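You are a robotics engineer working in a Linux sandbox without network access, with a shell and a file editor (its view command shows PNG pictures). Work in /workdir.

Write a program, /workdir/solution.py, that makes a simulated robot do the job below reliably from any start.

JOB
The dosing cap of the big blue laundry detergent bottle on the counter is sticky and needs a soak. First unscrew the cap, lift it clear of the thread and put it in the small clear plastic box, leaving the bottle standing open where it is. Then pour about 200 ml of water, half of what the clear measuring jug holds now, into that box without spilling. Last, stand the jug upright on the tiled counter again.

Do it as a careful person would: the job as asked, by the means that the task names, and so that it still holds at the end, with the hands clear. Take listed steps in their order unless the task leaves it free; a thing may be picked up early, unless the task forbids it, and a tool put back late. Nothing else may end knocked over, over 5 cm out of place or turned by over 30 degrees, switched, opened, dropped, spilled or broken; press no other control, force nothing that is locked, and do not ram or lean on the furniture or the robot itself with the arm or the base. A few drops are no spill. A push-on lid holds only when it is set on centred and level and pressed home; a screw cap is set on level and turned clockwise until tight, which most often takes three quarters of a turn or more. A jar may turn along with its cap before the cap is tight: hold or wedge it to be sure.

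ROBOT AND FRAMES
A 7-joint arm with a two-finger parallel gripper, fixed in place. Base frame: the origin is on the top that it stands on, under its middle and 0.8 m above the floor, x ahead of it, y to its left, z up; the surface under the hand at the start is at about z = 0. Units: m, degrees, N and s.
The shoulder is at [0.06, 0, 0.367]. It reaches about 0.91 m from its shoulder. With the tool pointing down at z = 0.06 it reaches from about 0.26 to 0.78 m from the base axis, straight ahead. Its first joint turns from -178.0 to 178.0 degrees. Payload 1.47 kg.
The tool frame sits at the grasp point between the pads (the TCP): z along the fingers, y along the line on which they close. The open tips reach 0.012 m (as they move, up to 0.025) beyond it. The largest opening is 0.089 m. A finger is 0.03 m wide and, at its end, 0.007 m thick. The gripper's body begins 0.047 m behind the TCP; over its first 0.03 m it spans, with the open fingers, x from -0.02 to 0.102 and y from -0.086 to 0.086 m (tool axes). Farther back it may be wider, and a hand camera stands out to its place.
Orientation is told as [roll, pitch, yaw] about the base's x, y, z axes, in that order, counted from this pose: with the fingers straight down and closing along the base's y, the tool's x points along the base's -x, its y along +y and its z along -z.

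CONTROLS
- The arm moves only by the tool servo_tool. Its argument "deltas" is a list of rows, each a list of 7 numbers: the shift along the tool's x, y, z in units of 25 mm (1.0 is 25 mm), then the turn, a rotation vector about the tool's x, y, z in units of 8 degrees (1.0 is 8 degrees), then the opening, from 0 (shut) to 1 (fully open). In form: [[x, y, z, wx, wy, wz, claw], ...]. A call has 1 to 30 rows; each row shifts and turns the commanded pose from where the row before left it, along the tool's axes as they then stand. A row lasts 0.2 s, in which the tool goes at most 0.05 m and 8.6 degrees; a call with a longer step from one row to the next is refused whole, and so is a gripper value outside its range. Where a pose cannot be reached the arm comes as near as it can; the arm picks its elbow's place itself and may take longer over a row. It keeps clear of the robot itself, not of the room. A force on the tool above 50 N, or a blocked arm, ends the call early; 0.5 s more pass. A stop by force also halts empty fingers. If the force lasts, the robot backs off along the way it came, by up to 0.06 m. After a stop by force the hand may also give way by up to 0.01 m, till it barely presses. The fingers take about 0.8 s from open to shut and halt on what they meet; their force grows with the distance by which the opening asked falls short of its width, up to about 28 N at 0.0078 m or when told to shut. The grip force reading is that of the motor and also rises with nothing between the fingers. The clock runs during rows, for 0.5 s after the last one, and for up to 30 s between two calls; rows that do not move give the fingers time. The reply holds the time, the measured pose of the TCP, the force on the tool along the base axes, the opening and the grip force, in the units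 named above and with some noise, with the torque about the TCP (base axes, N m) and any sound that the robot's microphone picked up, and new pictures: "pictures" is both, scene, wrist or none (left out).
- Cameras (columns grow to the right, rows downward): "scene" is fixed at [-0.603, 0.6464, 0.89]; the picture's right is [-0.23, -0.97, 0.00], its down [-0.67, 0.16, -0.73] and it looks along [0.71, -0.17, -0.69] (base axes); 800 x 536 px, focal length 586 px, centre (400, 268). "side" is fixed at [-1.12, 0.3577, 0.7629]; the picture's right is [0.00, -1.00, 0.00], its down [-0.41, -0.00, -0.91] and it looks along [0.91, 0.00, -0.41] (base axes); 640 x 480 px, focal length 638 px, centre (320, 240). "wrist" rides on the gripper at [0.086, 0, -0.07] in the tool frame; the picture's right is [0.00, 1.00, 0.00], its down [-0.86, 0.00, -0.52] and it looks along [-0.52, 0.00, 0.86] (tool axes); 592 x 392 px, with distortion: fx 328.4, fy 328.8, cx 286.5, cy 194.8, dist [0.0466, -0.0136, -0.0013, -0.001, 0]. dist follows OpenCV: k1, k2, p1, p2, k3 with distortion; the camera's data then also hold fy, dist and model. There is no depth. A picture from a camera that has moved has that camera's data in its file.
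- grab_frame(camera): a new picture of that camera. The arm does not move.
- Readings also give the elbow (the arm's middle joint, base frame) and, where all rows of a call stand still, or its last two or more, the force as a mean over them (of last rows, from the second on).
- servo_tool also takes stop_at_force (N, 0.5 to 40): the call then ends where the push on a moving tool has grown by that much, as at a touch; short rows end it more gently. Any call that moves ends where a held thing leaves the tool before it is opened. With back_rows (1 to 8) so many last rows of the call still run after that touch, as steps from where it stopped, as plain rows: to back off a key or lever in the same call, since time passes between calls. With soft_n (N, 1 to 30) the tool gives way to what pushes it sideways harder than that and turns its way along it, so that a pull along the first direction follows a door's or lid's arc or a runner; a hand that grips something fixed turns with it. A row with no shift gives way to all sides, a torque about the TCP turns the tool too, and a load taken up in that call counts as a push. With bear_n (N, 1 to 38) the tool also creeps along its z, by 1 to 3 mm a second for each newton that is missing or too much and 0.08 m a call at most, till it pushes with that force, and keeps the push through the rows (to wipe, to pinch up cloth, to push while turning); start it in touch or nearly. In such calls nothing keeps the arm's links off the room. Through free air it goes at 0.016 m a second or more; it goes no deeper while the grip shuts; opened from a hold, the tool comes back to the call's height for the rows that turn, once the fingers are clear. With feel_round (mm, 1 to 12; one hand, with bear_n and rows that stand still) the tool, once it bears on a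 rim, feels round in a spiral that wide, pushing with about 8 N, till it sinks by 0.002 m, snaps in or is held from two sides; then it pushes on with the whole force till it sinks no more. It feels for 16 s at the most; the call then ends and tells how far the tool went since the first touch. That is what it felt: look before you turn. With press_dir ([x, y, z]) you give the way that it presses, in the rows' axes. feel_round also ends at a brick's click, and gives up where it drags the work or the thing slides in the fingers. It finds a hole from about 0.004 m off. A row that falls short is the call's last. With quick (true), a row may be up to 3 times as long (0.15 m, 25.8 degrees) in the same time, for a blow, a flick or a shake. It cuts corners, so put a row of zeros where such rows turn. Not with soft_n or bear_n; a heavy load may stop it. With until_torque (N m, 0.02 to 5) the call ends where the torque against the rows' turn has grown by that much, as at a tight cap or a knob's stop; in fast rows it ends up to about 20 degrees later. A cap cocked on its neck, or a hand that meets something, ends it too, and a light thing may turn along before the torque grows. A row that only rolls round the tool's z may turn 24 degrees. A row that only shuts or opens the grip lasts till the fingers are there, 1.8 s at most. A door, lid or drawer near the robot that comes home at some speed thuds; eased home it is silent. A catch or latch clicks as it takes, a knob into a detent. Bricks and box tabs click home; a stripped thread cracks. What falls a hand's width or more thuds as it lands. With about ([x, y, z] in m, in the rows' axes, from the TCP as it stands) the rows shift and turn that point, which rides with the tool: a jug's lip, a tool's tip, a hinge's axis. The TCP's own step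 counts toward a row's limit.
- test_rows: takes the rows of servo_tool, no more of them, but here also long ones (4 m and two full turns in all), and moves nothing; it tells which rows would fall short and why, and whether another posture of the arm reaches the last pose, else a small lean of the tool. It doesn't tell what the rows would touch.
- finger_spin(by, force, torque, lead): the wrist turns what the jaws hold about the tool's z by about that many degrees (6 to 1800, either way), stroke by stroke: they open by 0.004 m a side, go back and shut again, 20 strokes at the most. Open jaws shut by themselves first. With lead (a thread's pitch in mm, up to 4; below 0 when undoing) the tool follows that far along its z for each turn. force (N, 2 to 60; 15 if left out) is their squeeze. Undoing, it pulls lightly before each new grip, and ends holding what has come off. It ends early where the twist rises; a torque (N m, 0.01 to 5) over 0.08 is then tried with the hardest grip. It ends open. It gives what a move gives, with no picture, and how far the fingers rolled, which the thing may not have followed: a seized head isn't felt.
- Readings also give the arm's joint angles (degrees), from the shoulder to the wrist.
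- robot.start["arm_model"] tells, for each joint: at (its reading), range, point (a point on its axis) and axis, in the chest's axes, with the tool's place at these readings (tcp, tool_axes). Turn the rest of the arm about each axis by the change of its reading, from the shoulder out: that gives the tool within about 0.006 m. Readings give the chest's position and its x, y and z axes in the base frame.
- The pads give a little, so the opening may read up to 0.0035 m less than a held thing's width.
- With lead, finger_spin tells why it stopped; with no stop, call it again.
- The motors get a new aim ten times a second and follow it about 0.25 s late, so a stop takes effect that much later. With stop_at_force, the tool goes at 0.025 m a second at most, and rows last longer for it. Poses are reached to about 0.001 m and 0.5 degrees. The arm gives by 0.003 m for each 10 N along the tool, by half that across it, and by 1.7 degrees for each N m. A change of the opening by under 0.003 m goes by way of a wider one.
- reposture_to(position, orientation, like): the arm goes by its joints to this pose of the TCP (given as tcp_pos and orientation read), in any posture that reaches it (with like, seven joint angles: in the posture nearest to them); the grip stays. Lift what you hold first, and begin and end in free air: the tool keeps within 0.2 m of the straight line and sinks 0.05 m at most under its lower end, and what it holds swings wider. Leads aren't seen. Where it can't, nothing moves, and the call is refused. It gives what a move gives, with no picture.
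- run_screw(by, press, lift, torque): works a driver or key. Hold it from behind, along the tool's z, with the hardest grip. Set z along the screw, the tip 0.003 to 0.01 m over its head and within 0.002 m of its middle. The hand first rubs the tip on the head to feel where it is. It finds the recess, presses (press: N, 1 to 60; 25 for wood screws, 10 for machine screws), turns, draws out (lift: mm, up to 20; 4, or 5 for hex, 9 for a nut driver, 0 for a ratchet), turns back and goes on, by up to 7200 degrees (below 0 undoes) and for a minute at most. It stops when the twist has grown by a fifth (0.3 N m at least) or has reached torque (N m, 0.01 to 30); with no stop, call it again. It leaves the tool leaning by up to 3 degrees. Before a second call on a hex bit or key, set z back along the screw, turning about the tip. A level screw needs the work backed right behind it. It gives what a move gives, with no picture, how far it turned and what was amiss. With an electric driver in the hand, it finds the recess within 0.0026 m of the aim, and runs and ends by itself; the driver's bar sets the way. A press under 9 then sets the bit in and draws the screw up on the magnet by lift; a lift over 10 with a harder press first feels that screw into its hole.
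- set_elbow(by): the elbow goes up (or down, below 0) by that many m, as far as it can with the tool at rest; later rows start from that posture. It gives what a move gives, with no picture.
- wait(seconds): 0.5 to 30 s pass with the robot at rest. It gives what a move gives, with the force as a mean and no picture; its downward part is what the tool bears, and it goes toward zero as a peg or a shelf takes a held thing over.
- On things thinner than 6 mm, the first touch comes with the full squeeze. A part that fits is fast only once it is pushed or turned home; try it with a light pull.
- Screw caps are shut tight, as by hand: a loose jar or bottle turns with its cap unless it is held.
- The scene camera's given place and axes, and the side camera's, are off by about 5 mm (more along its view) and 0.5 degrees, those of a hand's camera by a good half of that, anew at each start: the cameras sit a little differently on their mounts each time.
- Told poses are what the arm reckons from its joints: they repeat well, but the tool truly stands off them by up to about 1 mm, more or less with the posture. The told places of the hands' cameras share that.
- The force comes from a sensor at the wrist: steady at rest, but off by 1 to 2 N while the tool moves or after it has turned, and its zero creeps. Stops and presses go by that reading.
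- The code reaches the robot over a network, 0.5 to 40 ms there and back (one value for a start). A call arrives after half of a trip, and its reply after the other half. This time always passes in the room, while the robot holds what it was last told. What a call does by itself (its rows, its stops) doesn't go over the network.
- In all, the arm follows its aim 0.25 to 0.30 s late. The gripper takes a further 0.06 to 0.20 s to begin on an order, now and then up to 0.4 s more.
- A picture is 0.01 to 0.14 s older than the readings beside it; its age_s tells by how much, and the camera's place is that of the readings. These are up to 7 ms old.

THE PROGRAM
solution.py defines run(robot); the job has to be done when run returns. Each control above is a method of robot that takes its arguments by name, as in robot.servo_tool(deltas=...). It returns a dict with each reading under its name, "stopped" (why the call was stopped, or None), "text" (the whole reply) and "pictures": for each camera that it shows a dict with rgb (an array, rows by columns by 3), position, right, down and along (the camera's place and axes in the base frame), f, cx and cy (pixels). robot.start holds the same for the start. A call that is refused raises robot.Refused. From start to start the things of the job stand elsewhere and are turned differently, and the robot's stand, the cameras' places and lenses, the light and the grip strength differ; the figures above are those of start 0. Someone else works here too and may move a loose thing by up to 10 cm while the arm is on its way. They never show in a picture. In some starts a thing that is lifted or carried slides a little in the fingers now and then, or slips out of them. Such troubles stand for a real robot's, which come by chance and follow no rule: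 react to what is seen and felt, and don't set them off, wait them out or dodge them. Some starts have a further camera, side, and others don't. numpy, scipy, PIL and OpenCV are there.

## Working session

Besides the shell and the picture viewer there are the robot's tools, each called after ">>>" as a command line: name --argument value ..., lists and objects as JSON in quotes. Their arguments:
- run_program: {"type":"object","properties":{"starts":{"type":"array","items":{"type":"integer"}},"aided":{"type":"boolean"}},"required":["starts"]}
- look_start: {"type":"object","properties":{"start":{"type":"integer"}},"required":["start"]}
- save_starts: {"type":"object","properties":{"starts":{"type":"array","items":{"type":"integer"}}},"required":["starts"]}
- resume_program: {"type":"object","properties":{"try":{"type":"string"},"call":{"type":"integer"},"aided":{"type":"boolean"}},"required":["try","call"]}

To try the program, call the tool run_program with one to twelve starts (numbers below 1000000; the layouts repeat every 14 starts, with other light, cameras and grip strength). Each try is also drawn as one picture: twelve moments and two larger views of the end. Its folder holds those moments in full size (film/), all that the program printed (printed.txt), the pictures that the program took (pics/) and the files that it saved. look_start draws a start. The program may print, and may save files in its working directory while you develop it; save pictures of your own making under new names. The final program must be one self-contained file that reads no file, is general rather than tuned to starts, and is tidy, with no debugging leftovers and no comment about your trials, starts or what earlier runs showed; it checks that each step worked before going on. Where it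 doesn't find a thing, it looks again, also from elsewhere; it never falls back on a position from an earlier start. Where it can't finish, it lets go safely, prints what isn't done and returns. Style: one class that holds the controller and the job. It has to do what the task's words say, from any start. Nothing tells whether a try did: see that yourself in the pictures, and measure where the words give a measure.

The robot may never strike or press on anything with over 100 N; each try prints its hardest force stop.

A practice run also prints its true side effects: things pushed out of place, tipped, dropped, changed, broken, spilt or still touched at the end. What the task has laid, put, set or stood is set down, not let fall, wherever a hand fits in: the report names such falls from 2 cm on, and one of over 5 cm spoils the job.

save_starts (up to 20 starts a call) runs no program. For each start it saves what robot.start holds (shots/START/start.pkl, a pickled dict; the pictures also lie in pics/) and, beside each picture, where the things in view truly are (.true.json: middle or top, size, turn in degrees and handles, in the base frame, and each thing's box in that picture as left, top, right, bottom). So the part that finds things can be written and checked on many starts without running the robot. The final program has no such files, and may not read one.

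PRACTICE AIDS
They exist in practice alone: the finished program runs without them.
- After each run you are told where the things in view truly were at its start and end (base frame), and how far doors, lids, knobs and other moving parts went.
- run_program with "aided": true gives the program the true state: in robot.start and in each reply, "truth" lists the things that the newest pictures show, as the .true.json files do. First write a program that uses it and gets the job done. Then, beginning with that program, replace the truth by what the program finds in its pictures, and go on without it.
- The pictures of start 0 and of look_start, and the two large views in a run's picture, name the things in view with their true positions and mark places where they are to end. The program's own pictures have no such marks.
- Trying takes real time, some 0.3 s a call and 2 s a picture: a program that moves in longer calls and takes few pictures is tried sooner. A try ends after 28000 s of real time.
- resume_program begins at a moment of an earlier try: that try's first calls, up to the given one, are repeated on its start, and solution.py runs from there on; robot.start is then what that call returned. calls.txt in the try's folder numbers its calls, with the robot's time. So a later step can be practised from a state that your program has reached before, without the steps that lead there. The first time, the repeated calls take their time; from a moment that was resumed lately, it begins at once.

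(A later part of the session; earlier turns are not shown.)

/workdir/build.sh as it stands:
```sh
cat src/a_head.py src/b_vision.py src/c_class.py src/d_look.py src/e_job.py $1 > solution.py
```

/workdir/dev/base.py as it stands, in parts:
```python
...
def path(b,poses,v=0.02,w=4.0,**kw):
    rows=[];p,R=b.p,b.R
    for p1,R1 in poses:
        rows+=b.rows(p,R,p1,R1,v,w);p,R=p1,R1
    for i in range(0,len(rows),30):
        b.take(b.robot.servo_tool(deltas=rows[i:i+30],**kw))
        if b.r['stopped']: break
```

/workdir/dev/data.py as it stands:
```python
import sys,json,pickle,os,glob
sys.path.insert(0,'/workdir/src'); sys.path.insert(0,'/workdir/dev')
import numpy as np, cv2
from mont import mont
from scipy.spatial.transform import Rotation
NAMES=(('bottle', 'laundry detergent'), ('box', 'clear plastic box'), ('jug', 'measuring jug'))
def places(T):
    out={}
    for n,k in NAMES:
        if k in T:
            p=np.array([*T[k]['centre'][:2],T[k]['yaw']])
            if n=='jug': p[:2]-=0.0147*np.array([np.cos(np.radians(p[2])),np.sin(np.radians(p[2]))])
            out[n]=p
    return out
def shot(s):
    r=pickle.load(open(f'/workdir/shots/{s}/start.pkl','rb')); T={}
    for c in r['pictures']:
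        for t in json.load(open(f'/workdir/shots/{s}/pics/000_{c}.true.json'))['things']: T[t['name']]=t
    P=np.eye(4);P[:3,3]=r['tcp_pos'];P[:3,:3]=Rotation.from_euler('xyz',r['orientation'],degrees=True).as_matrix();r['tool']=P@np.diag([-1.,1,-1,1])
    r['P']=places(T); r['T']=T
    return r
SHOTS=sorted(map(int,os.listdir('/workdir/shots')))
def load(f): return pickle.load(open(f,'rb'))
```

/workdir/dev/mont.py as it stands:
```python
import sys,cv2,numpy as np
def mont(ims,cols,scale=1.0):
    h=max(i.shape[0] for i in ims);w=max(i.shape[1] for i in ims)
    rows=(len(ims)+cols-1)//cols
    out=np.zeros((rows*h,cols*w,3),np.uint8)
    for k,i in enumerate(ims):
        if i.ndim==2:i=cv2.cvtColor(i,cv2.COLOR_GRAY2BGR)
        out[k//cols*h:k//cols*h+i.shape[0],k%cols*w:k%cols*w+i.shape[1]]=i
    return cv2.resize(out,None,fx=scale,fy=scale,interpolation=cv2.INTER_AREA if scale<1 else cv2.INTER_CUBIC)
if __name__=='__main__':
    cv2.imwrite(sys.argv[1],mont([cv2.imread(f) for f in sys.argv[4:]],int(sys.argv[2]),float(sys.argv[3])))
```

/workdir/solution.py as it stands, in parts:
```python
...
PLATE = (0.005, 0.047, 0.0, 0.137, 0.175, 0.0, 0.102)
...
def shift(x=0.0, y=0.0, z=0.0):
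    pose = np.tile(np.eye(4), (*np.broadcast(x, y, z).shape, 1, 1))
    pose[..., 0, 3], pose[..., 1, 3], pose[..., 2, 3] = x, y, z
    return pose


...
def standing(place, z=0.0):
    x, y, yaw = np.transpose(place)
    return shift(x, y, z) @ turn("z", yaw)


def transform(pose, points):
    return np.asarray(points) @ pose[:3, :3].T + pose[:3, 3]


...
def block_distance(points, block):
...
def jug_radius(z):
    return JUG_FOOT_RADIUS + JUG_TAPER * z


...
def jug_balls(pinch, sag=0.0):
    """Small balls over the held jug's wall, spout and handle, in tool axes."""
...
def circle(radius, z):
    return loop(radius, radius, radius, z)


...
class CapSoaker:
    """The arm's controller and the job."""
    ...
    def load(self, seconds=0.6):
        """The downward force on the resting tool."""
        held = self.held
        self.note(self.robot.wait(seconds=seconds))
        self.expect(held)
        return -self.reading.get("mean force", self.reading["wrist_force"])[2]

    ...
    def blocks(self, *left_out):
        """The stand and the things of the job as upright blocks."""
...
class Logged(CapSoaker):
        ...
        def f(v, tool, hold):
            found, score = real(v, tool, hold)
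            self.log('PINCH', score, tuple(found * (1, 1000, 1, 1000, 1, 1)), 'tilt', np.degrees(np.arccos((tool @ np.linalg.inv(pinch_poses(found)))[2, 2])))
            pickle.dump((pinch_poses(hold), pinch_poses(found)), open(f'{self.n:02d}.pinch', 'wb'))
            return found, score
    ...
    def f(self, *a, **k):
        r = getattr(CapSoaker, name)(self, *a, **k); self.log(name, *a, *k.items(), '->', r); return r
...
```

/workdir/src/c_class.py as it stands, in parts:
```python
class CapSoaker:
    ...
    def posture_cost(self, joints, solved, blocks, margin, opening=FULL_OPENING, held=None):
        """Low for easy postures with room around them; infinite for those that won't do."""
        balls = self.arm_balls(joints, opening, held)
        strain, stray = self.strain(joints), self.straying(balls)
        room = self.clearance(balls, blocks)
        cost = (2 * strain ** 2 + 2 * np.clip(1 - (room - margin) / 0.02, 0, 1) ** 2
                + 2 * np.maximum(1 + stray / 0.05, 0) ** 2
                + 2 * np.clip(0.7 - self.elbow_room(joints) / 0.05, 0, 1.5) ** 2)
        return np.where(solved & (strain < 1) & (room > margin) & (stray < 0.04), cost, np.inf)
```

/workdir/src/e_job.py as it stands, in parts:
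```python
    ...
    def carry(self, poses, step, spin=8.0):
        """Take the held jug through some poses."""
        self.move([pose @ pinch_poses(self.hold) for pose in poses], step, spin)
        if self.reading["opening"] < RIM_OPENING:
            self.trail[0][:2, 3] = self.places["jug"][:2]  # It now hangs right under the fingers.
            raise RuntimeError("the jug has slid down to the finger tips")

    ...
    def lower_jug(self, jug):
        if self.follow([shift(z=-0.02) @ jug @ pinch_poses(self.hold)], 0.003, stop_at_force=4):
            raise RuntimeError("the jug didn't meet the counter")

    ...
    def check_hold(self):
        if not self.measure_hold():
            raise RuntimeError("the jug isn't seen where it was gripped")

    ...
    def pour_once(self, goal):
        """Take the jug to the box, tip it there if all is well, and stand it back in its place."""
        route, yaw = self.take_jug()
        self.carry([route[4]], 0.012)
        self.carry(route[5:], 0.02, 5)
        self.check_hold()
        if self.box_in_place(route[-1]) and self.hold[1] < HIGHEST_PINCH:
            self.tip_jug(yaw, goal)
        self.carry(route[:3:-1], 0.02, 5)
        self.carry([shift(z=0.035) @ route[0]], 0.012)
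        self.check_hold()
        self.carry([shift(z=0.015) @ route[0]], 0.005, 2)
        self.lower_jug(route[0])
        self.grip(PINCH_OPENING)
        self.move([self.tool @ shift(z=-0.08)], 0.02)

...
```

```bash
cd /workdir; grep "^PINCH\|^box_in\|^read_jug\|^plan_pour\|^grip 0 " runs/042_start402/log.txt | cut -c1-130; for s in 404 405 321 313 312; do echo == $s; grep -B14 "^box_in_place" runs/037_start$s/log.txt | grep -v "^look" | sed 's/| \(\S*\) .*/| \1/' | cut -c1-170 | tail -11; done
python3 - <<'E'
import sys,glob,pickle; sys.path.insert(0,'/workdir')
from solution import *
ims=[]
for s in (405,321):
    d=f'runs/037_start{s}/'; L=open(d+'log.txt').read().split('\n'); i=[k for k,l in enumerate(L) if l.startswith('sidesteps')][0]
    n=[int(l.split()[1]) for l in L[i:] if l.startswith('look')][0]
    for m in (n-1,n): ims.append(pickle.load(open(f'{d}{m:02d}_wrist.pkl','rb'))['pic']['rgb'][...,::-1])
cv2.imwrite('dev/peek.png',np.vstack([np.hstack(ims[:2]),np.hstack(ims[2:])]))
E
```

```text
plan_pour () -> ((72 0.113 25 0 0 -90) (T(0.591 0.262 0.110)) 120) | 169.9 0.5373 0.2533 0.2311 o -4.4 24.7 100.0 F 0.1 3.8 -9.8 M
PINCH 0.326 (71.232 117.803 20.123 0.826 1.446 -88.716) tilt 4.717 | 169.9 0.5373 0.2533 0.2311 o -4.4 24.7 100.0 F 0.1 3.8 -9.8 M
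PINCH 0.440 (74.185 135.329 21.030 -2.016 -0.129 -88.083) tilt 3.603 | 169.9 0.5373 0.2533 0.2311 o -4.4 24.7 100.0 F 0.1 3.8 -9.8
box_in_place T(0.591 0.262 0.110) -> True | 169.9 0.5373 0.2533 0.2311 o -4.4 24.7 100.0 F 0.1 3.8 -9.8 M -0.76 0.21 -0.15 op 0.00
PINCH 0.218 (76.801 140.579 20.591 -0.957 2.000 -88.009) tilt 1.931 | 197.1 0.2115 0.1927 0.1804 o -4.4 21.3 -9.3 F 0.1 0.0 -5.5 M
PINCH 0.239 (76.737 163.202 21.859 0.526 1.619 -88.027) tilt 1.623 | 197.1 0.2115 0.1927 0.1804 o -4.4 21.3 -9.3 F 0.1 0.0 -5.5 M 
PINCH 0.138 (74.100 153.970 17.021 1.671 1.310 -88.704) tilt 4.361 | 197.1 0.2115 0.1927 0.1804 o -4.4 21.3 -9.3 F 0.1 0.0 -5.5 M 
PINCH 0.219 (83.263 141.126 34.395 -0.764 -1.564 -88.364) tilt 13.196 | 197.1 0.2115 0.1927 0.1804 o -4.4 21.3 -9.3 F 0.1 0.0 -5.5
PINCH 0.070 (74.334 140.300 -2.426 1.442 0.593 -88.082) tilt 23.567 | 197.1 0.2115 0.1927 0.1804 o -4.4 21.3 -9.3 F 0.1 0.0 -5.5 M
read_jug -> 401.360 | 224.1 0.2589 0.1225 0.2394 o -0.3 29.5 -30.9 F -0.3 -0.1 0.2 M 0.01 -0.06 -0.01 op 0.0888 0.2 q 6 -23 7 155 
plan_pour (view) -> ((72 0.113 25 0 0 -90) (T(0.590 0.262 0.110)) 120) | 233.4 0.6208 0.1591 0.2798 o 0.0 19.9 -164.2 F -0.3 2.7 -
grip 0 -> 0.007 | 256.0 0.2163 0.2092 0.1222 o -4.0 24.8 -15.9 F 0.7 0.2 -0.1 M 0.29 -0.09 0.03 op 0.0072 27.8 q 38 0 3 156 27 44 
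PINCH 0.530 (71.772 114.530 25.127 -2.358 -0.550 -89.342) tilt 0.773 | 279.7 0.5362 0.255 0.2322 o -4.6 25.0 100.5 F 0.0 3.9 -9.9 
box_in_place T(0.590 0.262 0.110) -> True | 279.7 0.5362 0.255 0.2322 o -4.6 25.0 100.5 F 0.0 3.9 -9.9 M -0.83 0.16 -0.14 op 0.007
PINCH 0.499 (73.789 113.107 24.724 -2.198 -0.647 -88.672) tilt 41.237 | 285.9 0.5422 0.2447 0.1903 o 9.3 -14.5 101.7 F 0.5 3.7 -9.
PINCH 0.495 (73.496 112.927 24.558 -2.162 -0.850 -88.843) tilt 61.343 | 301.4 0.5522 0.2264 0.1763 o 15.4 -34.1 100.3 F 0.5 3.3 -8
PINCH 0.496 (74.025 114.374 24.574 -2.345 -0.798 -88.864) tilt 64.766 | 311.2 0.5547 0.2234 0.1788 o 16.1 -37.5 100.4 F 0.5 2.9 -7
PINCH 0.566 (74.434 113.820 24.682 -1.725 -0.757 -89.061) tilt 45.099 | 315.4 0.5435 0.2416 0.1839 o 9.1 -18.7 103.8 F 0.3 3.4 -7.
PINCH 0.519 (74.841 116.300 21.997 -0.598 -0.505 -88.146) tilt 2.641 | 341.0 0.2114 0.2097 0.1573 o -3.5 24.7 -12.4 F -0.1 -0.1 -3
read_jug -> 199.569 | 356.5 0.2581 0.1229 0.2403 o 0.1 29.8 -30.9 F 0.0 -0.2 -0.1 M 0.03 0.0 -0.01 op 0.0888 0.1 q 28 -24 -15 155 
== 404
follow (T(0.512 0.290 0.123)) (stop_at_force 4) -> True | 180.2
load -> -0.000 | 181.3
grip 0 -> 0.006 | 182.7
follow (T(0.512 0.290 0.148)) 0.005 8.000 -> True | 184.9
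load -> 5.640 | 186.0
follow (T(0.512 0.290 0.233)) 0.006 8.000 -> True | 190.0
follow (T(0.429 0.276 0.233)) 0.020 5 -> True | 192.9
PINCH 0.474 (73.341 115.377 9.258 1.152 -0.492 -91.883) tilt 2.679 | 192.9
sightings box view (0.312 0.345 12.300) 0.110 -> (((0.312 0.345 12.300) 0.237) ((0.318 0.318 10.500) 0.186) ((0.322 0.297 11.400) 0.190) ((0.307 0.366 12.600) 0.173)) | 1
still_there box view -> True | 192.9
box_in_place T(0.379 0.253 0.110) -> True | 192.9
== 405
sightings box view (0.313 0.346 12.300) 0.110 -> (((0.353 0.281 57.000) 0.153) ((0.388 0.234 59.400) 0.166) ((0.352 0.257 54.300) 0.185) ((0.313 0.302 57.600) 0.133)) | 1
still_there box view -> False | 140.2
sightings cap view -> () | 140.2
sidesteps T(0.393 0.272 0.110) view -> (T(0.243 0.222 0.110)) | 140.2
follow (T(0.374 0.175 0.233)) 0.020 5 -> True | 145.4
follow (T(0.401 0.217 0.233)) 0.020 5 -> True | 147.7
PINCH 0.461 (-51.754 113.783 -0.360 0.351 0.564 -88.055) tilt 0.375 | 147.7
sightings box view (0.313 0.346 12.300) 0.110 -> (((0.214 0.361 19.800) 0.113) ((0.298 0.298 95.700) 0.123) ((0.321 0.374 51.300) 0.106) ((0.311 0.351 12.600) 0.099)) | 1
still_there box view -> False | 147.7
sightings cap view -> (((0.306 0.367 0.000) 0.975)) | 147.7
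box_in_place T(0.393 0.272 0.110) -> True | 147.7
== 321
sightings box view (0.312 0.346 12.300) 0.110 -> (((0.331 0.254 56.100) 0.201) ((0.294 0.278 57.900) 0.189) ((0.352 0.242 58.200) 0.186) ((0.208 0.316 147.900) 0.170)) | 
still_there box view -> False | 146.1
sightings cap view -> () | 146.1
sidesteps T(0.392 0.272 0.110) view -> (T(0.542 0.122 0.110)) | 146.1
follow (T(0.373 0.175 0.233)) 0.020 5 -> True | 151.1
follow (T(0.401 0.217 0.233)) 0.020 5 -> True | 153.4
PINCH 0.466 (-51.445 112.559 -0.284 0.732 0.653 -88.000) tilt 0.614 | 153.4
sightings box view (0.312 0.346 12.300) 0.110 -> (((0.309 0.355 12.900) 0.145) ((0.205 0.337 12.000) 0.144) ((0.313 0.339 13.200) 0.128) ((0.275 0.384 26.700) 0.080)) | 1
still_there box view -> False | 153.4
sightings cap view -> (((0.304 0.370 0.000) 0.973)) | 153.4
box_in_place T(0.392 0.272 0.110) -> True | 153.4
== 313
load -> 0.140 | 144.7
grip 0 -> 0.006 | 146.1
follow (T(0.043 -0.260 0.148)) 0.005 8.000 -> True | 148.0
load -> 5.890 | 149.2
follow (T(0.043 -0.260 0.233)) 0.006 8.000 -> True | 153.1
follow (T(0.405 0.137 0.233)) 0.020 5 -> True | 162.4
PINCH 0.461 (96.909 116.419 0.143 0.282 0.692 -91.366) tilt 0.642 | 162.4
sightings box view (0.348 0.188 102.300) 0.110 -> (((0.348 0.186 100.800) 0.209) ((0.374 0.192 101.100) 0.159) ((0.401 0.197 11.700) 0.165) ((0.324 0.191 104.400) 0.094))
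still_there box view -> False | 162.4
sightings cap view -> (((0.365 0.195 0.000) 0.992)) | 162.4
box_in_place T(0.358 0.108 0.110) -> True | 162.4
== 312
follow (T(0.295 0.215 0.123)) (stop_at_force 4) -> True | 131.1
load -> 0.240 | 132.2
grip 0 -> 0.006 | 133.3
follow (T(0.295 0.215 0.148)) 0.005 8.000 -> True | 135.5
load -> 5.670 | 136.6
follow (T(0.295 0.215 0.233)) 0.006 8.000 -> True | 140.5
follow (T(0.543 0.236 0.233)) 0.020 5 -> True | 146.5
PINCH 0.486 (93.240 112.646 11.519 2.311 -0.566 -89.003) tilt 0.499 | 146.5
sightings box view (0.661 0.172 57.300) 0.110 -> (((0.663 0.170 57.300) 0.249) ((0.642 0.184 57.000) 0.179) ((0.660 0.200 135.000) 0.126) ((0.631 0.163 147.600) 0.163)) |
still_there box view -> True | 146.5
box_in_place T(0.590 0.263 0.110) -> True | 146.5
```

View /workdir/dev/peek.png

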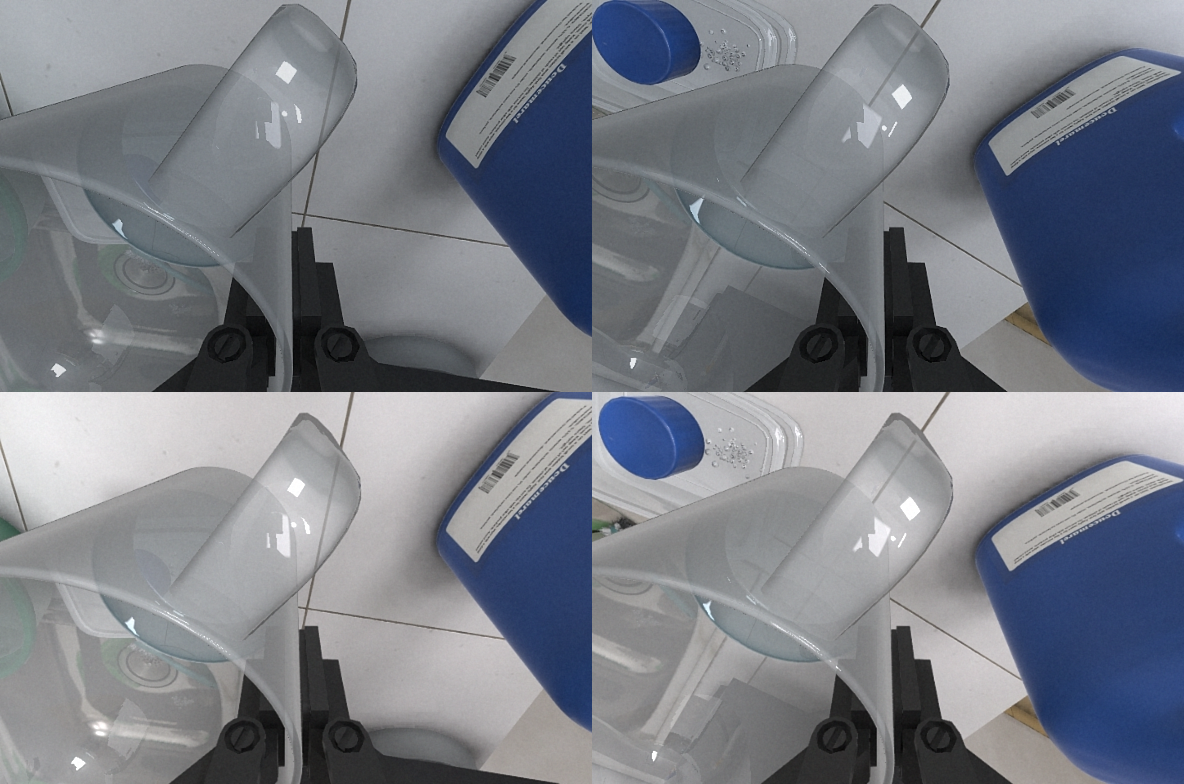

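```bash
cd /workdir; grep -v "^sightings\|^look\|^PINCH" runs/042_start402/log.txt | sed -n 5,14p | cut -c1-260; python3 - <<'E'
import sys,glob,pickle; sys.path.insert(0,'/workdir'); sys.path.insert(0,'dev')
from solution import *
from data import shot
class R: pass
B=jug_balls(np.eye(4))
ring=np.vstack([circle(jug_radius(z),z) for z in np.linspace(0,.145,30)])
for s in range(14):
    r=R(); r.start=shot(s); a=CapSoaker(r); a.places=dict(r.start['P'])
    P=transform(standing(a.places['jug']),ring); Q=transform(standing(a.places['jug']),B[:,:3])
    print(s,[round(1000*min(block_distance(P,b).min(),(block_distance(Q,b)-B[:,3]).min())) for b in a.blocks('jug')])
p=np.array([0.214-0.0147*np.cos(np.radians(5)),0.159-0.0147*np.sin(np.radians(5)),5]); print('042',block_distance(transform(standing(p),ring),PLATE).min())
ims=[pickle.load(open(f[:-6]+'_wrist.pkl','rb'))['pic']['rgb'][...,::-1] for f in sorted(glob.glob('runs/042_start402/*.pinch'))[:2]]
ims.append(pickle.load(open(sorted(glob.glob('runs/042_start402/*_wrist.pkl'))[-1],'rb'))['pic']['rgb'][...,::-1])
cv2.imwrite('dev/p042.png',np.hstack(ims))
E
```

```text
box_in_place T(0.591 0.262 0.110) -> True | 169.9 0.5373 0.2533 0.2311 o -4.4 24.7 100.0 F 0.1 3.8 -9.8 M -0.76 0.21 -0.15 op 0.006 28.0 q -84 -63 99 101 40 70 86 
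follow (T(0.213 0.193 0.475)) 0.020 5 -> True | 191.2 0.2142 0.1925 0.4756 o -4.3 21.2 -9.2 F 0.1 0.2 -5.5 M 0.25 -0.07 0.0 op 0.0056 27.3 q 12 -32 17 119 19 111 -142 
follow (T(0.213 0.193 0.180)) 0.012 8.000 -> True | 197.1 0.2115 0.1927 0.1804 o -4.4 21.3 -9.3 F 0.1 0.0 -5.5 M 0.2 -0.04 0.0 op 0.0044 26.6 q 14 -17 28 158 25 58 -149 
follow (T(0.211 0.199 0.187)) 0.005 2 -> True | 209.2 0.2104 0.1984 0.1882 o -5.6 22.0 -7.4 F 0.0 0.0 -5.7 M 0.23 -0.04 -0.01 op 0.0044 26.5 q 14 -16 29 155 23 60 -148 
follow (T(0.211 0.199 0.152)) 0.003 (stop_at_force 4) -> False | 210.9 0.2099 0.1988 0.1781 o -6.3 22.0 -7.2 F 0.1 -0.1 -5.3 M 0.23 -0.05 0.0 op 0.0044 26.7 q 14 -14 30 156 22 58 -148 stopped in row 6: the force on the tool changed by as much as was aske
grip 0.034 -> 0.034 | 212.1 0.2101 0.1982 0.1779 o -6.3 21.9 -7.1 F 0.0 -0.1 0.0 M 0.02 0.0 -0.01 op 0.0341 0.1 q 14 -14 30 156 22 58 -148 
follow (T(0.241 0.203 0.252)) 0.020 8.000 -> True | 213.9 0.2413 0.2022 0.2521 o -6.3 21.9 -7.2 F -0.2 -0.2 0.0 M 0.02 -0.02 -0.01 op 0.0341 0.0 q 13 -18 25 146 18 73 -147 
grip 0.089 -> 0.089 | 215.2 0.2413 0.2022 0.2519 o -6.3 21.9 -7.2 F -0.1 -0.1 0.1 M 0.01 -0.01 0.0 op 0.0888 0.1 q 13 -18 25 146 18 73 -147 
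follow (T(0.241 0.202 0.400)) 0.040 8.000 -> True | 217.8 0.2412 0.2029 0.3996 o -6.6 22.0 -7.3 F 0.0 -0.1 0.1 M 0.02 -0.01 0.0 op 0.0888 0.0 q 12 -26 21 126 17 100 -145 
reposture (-6.160 -44.337 0.000 142.939 22.575 101.287 -130.606) -> None | 219.1 0.2425 0.0792 0.4002 o 0.1 30.3 -55.3 F -0.2 0.4 -0.5 M -0.03 0.0 0.01 op 0.0888 0.1 q -5 -44 -1 143 22 101 -130 
0 [87, 260, 250, 202, 255, 82]
1 [64, 147, 407, 390, 416, 93]
2 [127, 283, 211, 349, 373, 132]
3 [425, 450, 630, 226, 277, 256]
4 [49, 137, 251, 84, 103, 274]
5 [13, 77, 317, 405, 458, 339]
6 [438, 503, 715, 274, 315, 257]
7 [55, 102, 245, 353, 392, 55]
8 [491, 510, 702, 250, 299, 339]
9 [335, 415, 538, 114, 161, 101]
10 [2, 74, 192, 365, 418, 262]
11 [90, 171, 422, 262, 305, 96]
12 [233, 291, 431, 34, 52, 73]
13 [499, 519, 706, 121, 172, 347]
042 0.0005135391239111387
```

View /workdir/dev/p042.png

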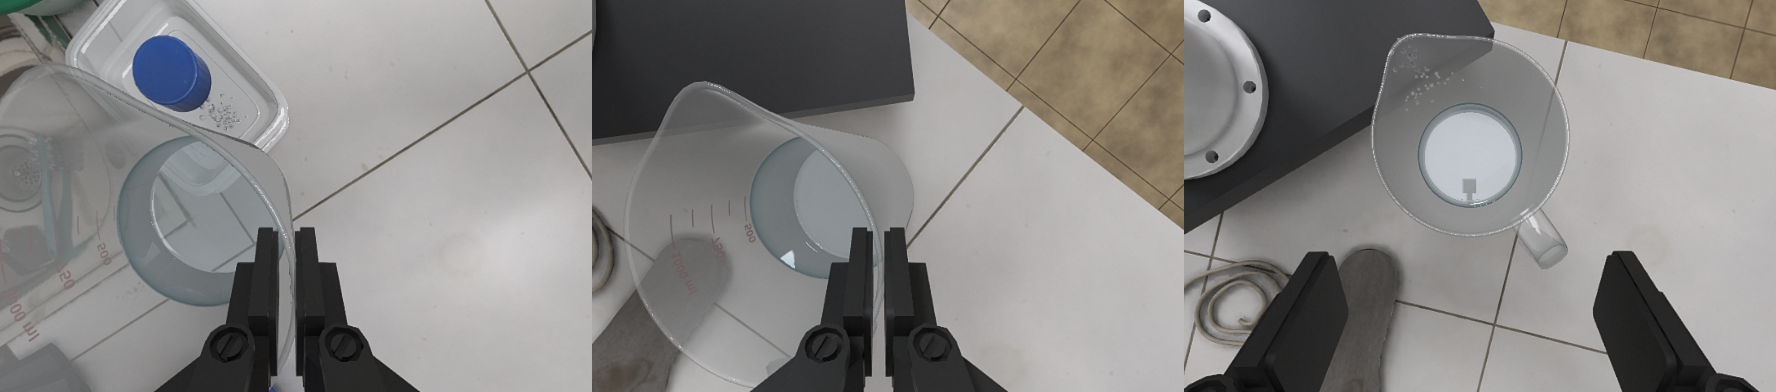

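```bash
cd /workdir; python3 - <<'E'
def sub(f,a,b):
    s=open(f).read(); assert s.count(a)==1,(f,a,s.count(a)); open(f,'w').write(s.replace(a,b))
sub('src/e_job.py','''        self.carry([shift(z=0.035) @ route[0]], 0.012)
        self.check_hold()
        self.carry([shift(z=0.015) @ route[0]], 0.005, 2)
        self.lower_jug(route[0])
''','''        self.stand_jug(route[0])

    def stand_jug(self, jug):
        """Set the jug down in a pose, or just beside it where it would touch the robot's stand."""
        def room(pose):
            return (block_distance(transform(pose, balls[:, :3]), PLATE) - balls[:, 3]).min()

        balls = jug_balls(np.eye(4))
        nearby = [shift(x, y) @ jug for x, y in itertools.product((0, -0.01, 0.01), repeat=2)]
        jug = max(nearby, key=lambda pose: min(round(room(pose), 3), 0.015))
        self.carry([shift(z=0.035) @ jug], 0.012)
        self.check_hold()
        self.carry([shift(z=0.015) @ jug], 0.005, 2)
        self.lower_jug(jug)
''')
sub('src/c_class.py' if 'cost, np.inf)\n\n' in open('src/c_class.py').read() else 'src/c_class.py','cost, np.inf)\n','cost, np.inf)\n')
E
tail -c 60 src/c_class.py | od -c | tail -4; head -c 40 src/d_look.py | od -c | head -3
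sh build.sh; python3 - <<'E'
import sys; sys.path.insert(0,'/workdir'); sys.path.insert(0,'/workdir/dev')
from solution import *
from data import shot
class R: pass
for s in range(14):
    r=R(); r.start=shot(s); a=CapSoaker(r); j=standing(r.start['P']['jug'])
    a.carry=a.check_hold=a.grip=a.move=lambda *x:0; a.lower_jug=lambda p: print(s,(p-j)[:2,3].round(3),end='; '); a.stand_jug(j)
E
sh build.sh src/z_log.py
```

```text
0000020       >       m   a   r   g   i   n   )       &       (   s   t
0000040   r   a   y       <       0   .   0   4   )   ,       c   o   s
0000060   t   ,       n   p   .   i   n   f   )  \n  \n
0000074
0000000  \n                   #       -   -   -   -       L   o   o   k
0000020   i   n   g       -   -   -   -  \n  \n                   d   e
0000040   f       l   o   o   k   (   s
0 [0. 0.]; 1 [0. 0.]; 2 [0. 0.]; 3 [0. 0.]; 4 [0. 0.]; 5 [ 0.   -0.01]; 6 [0. 0.]; 7 [0. 0.]; 8 [0. 0.]; 9 [0. 0.]; 10 [0.01 0.  ]; 11 [0. 0.]; 12 [0. 0.]; 13 [0. 0.]; 
```

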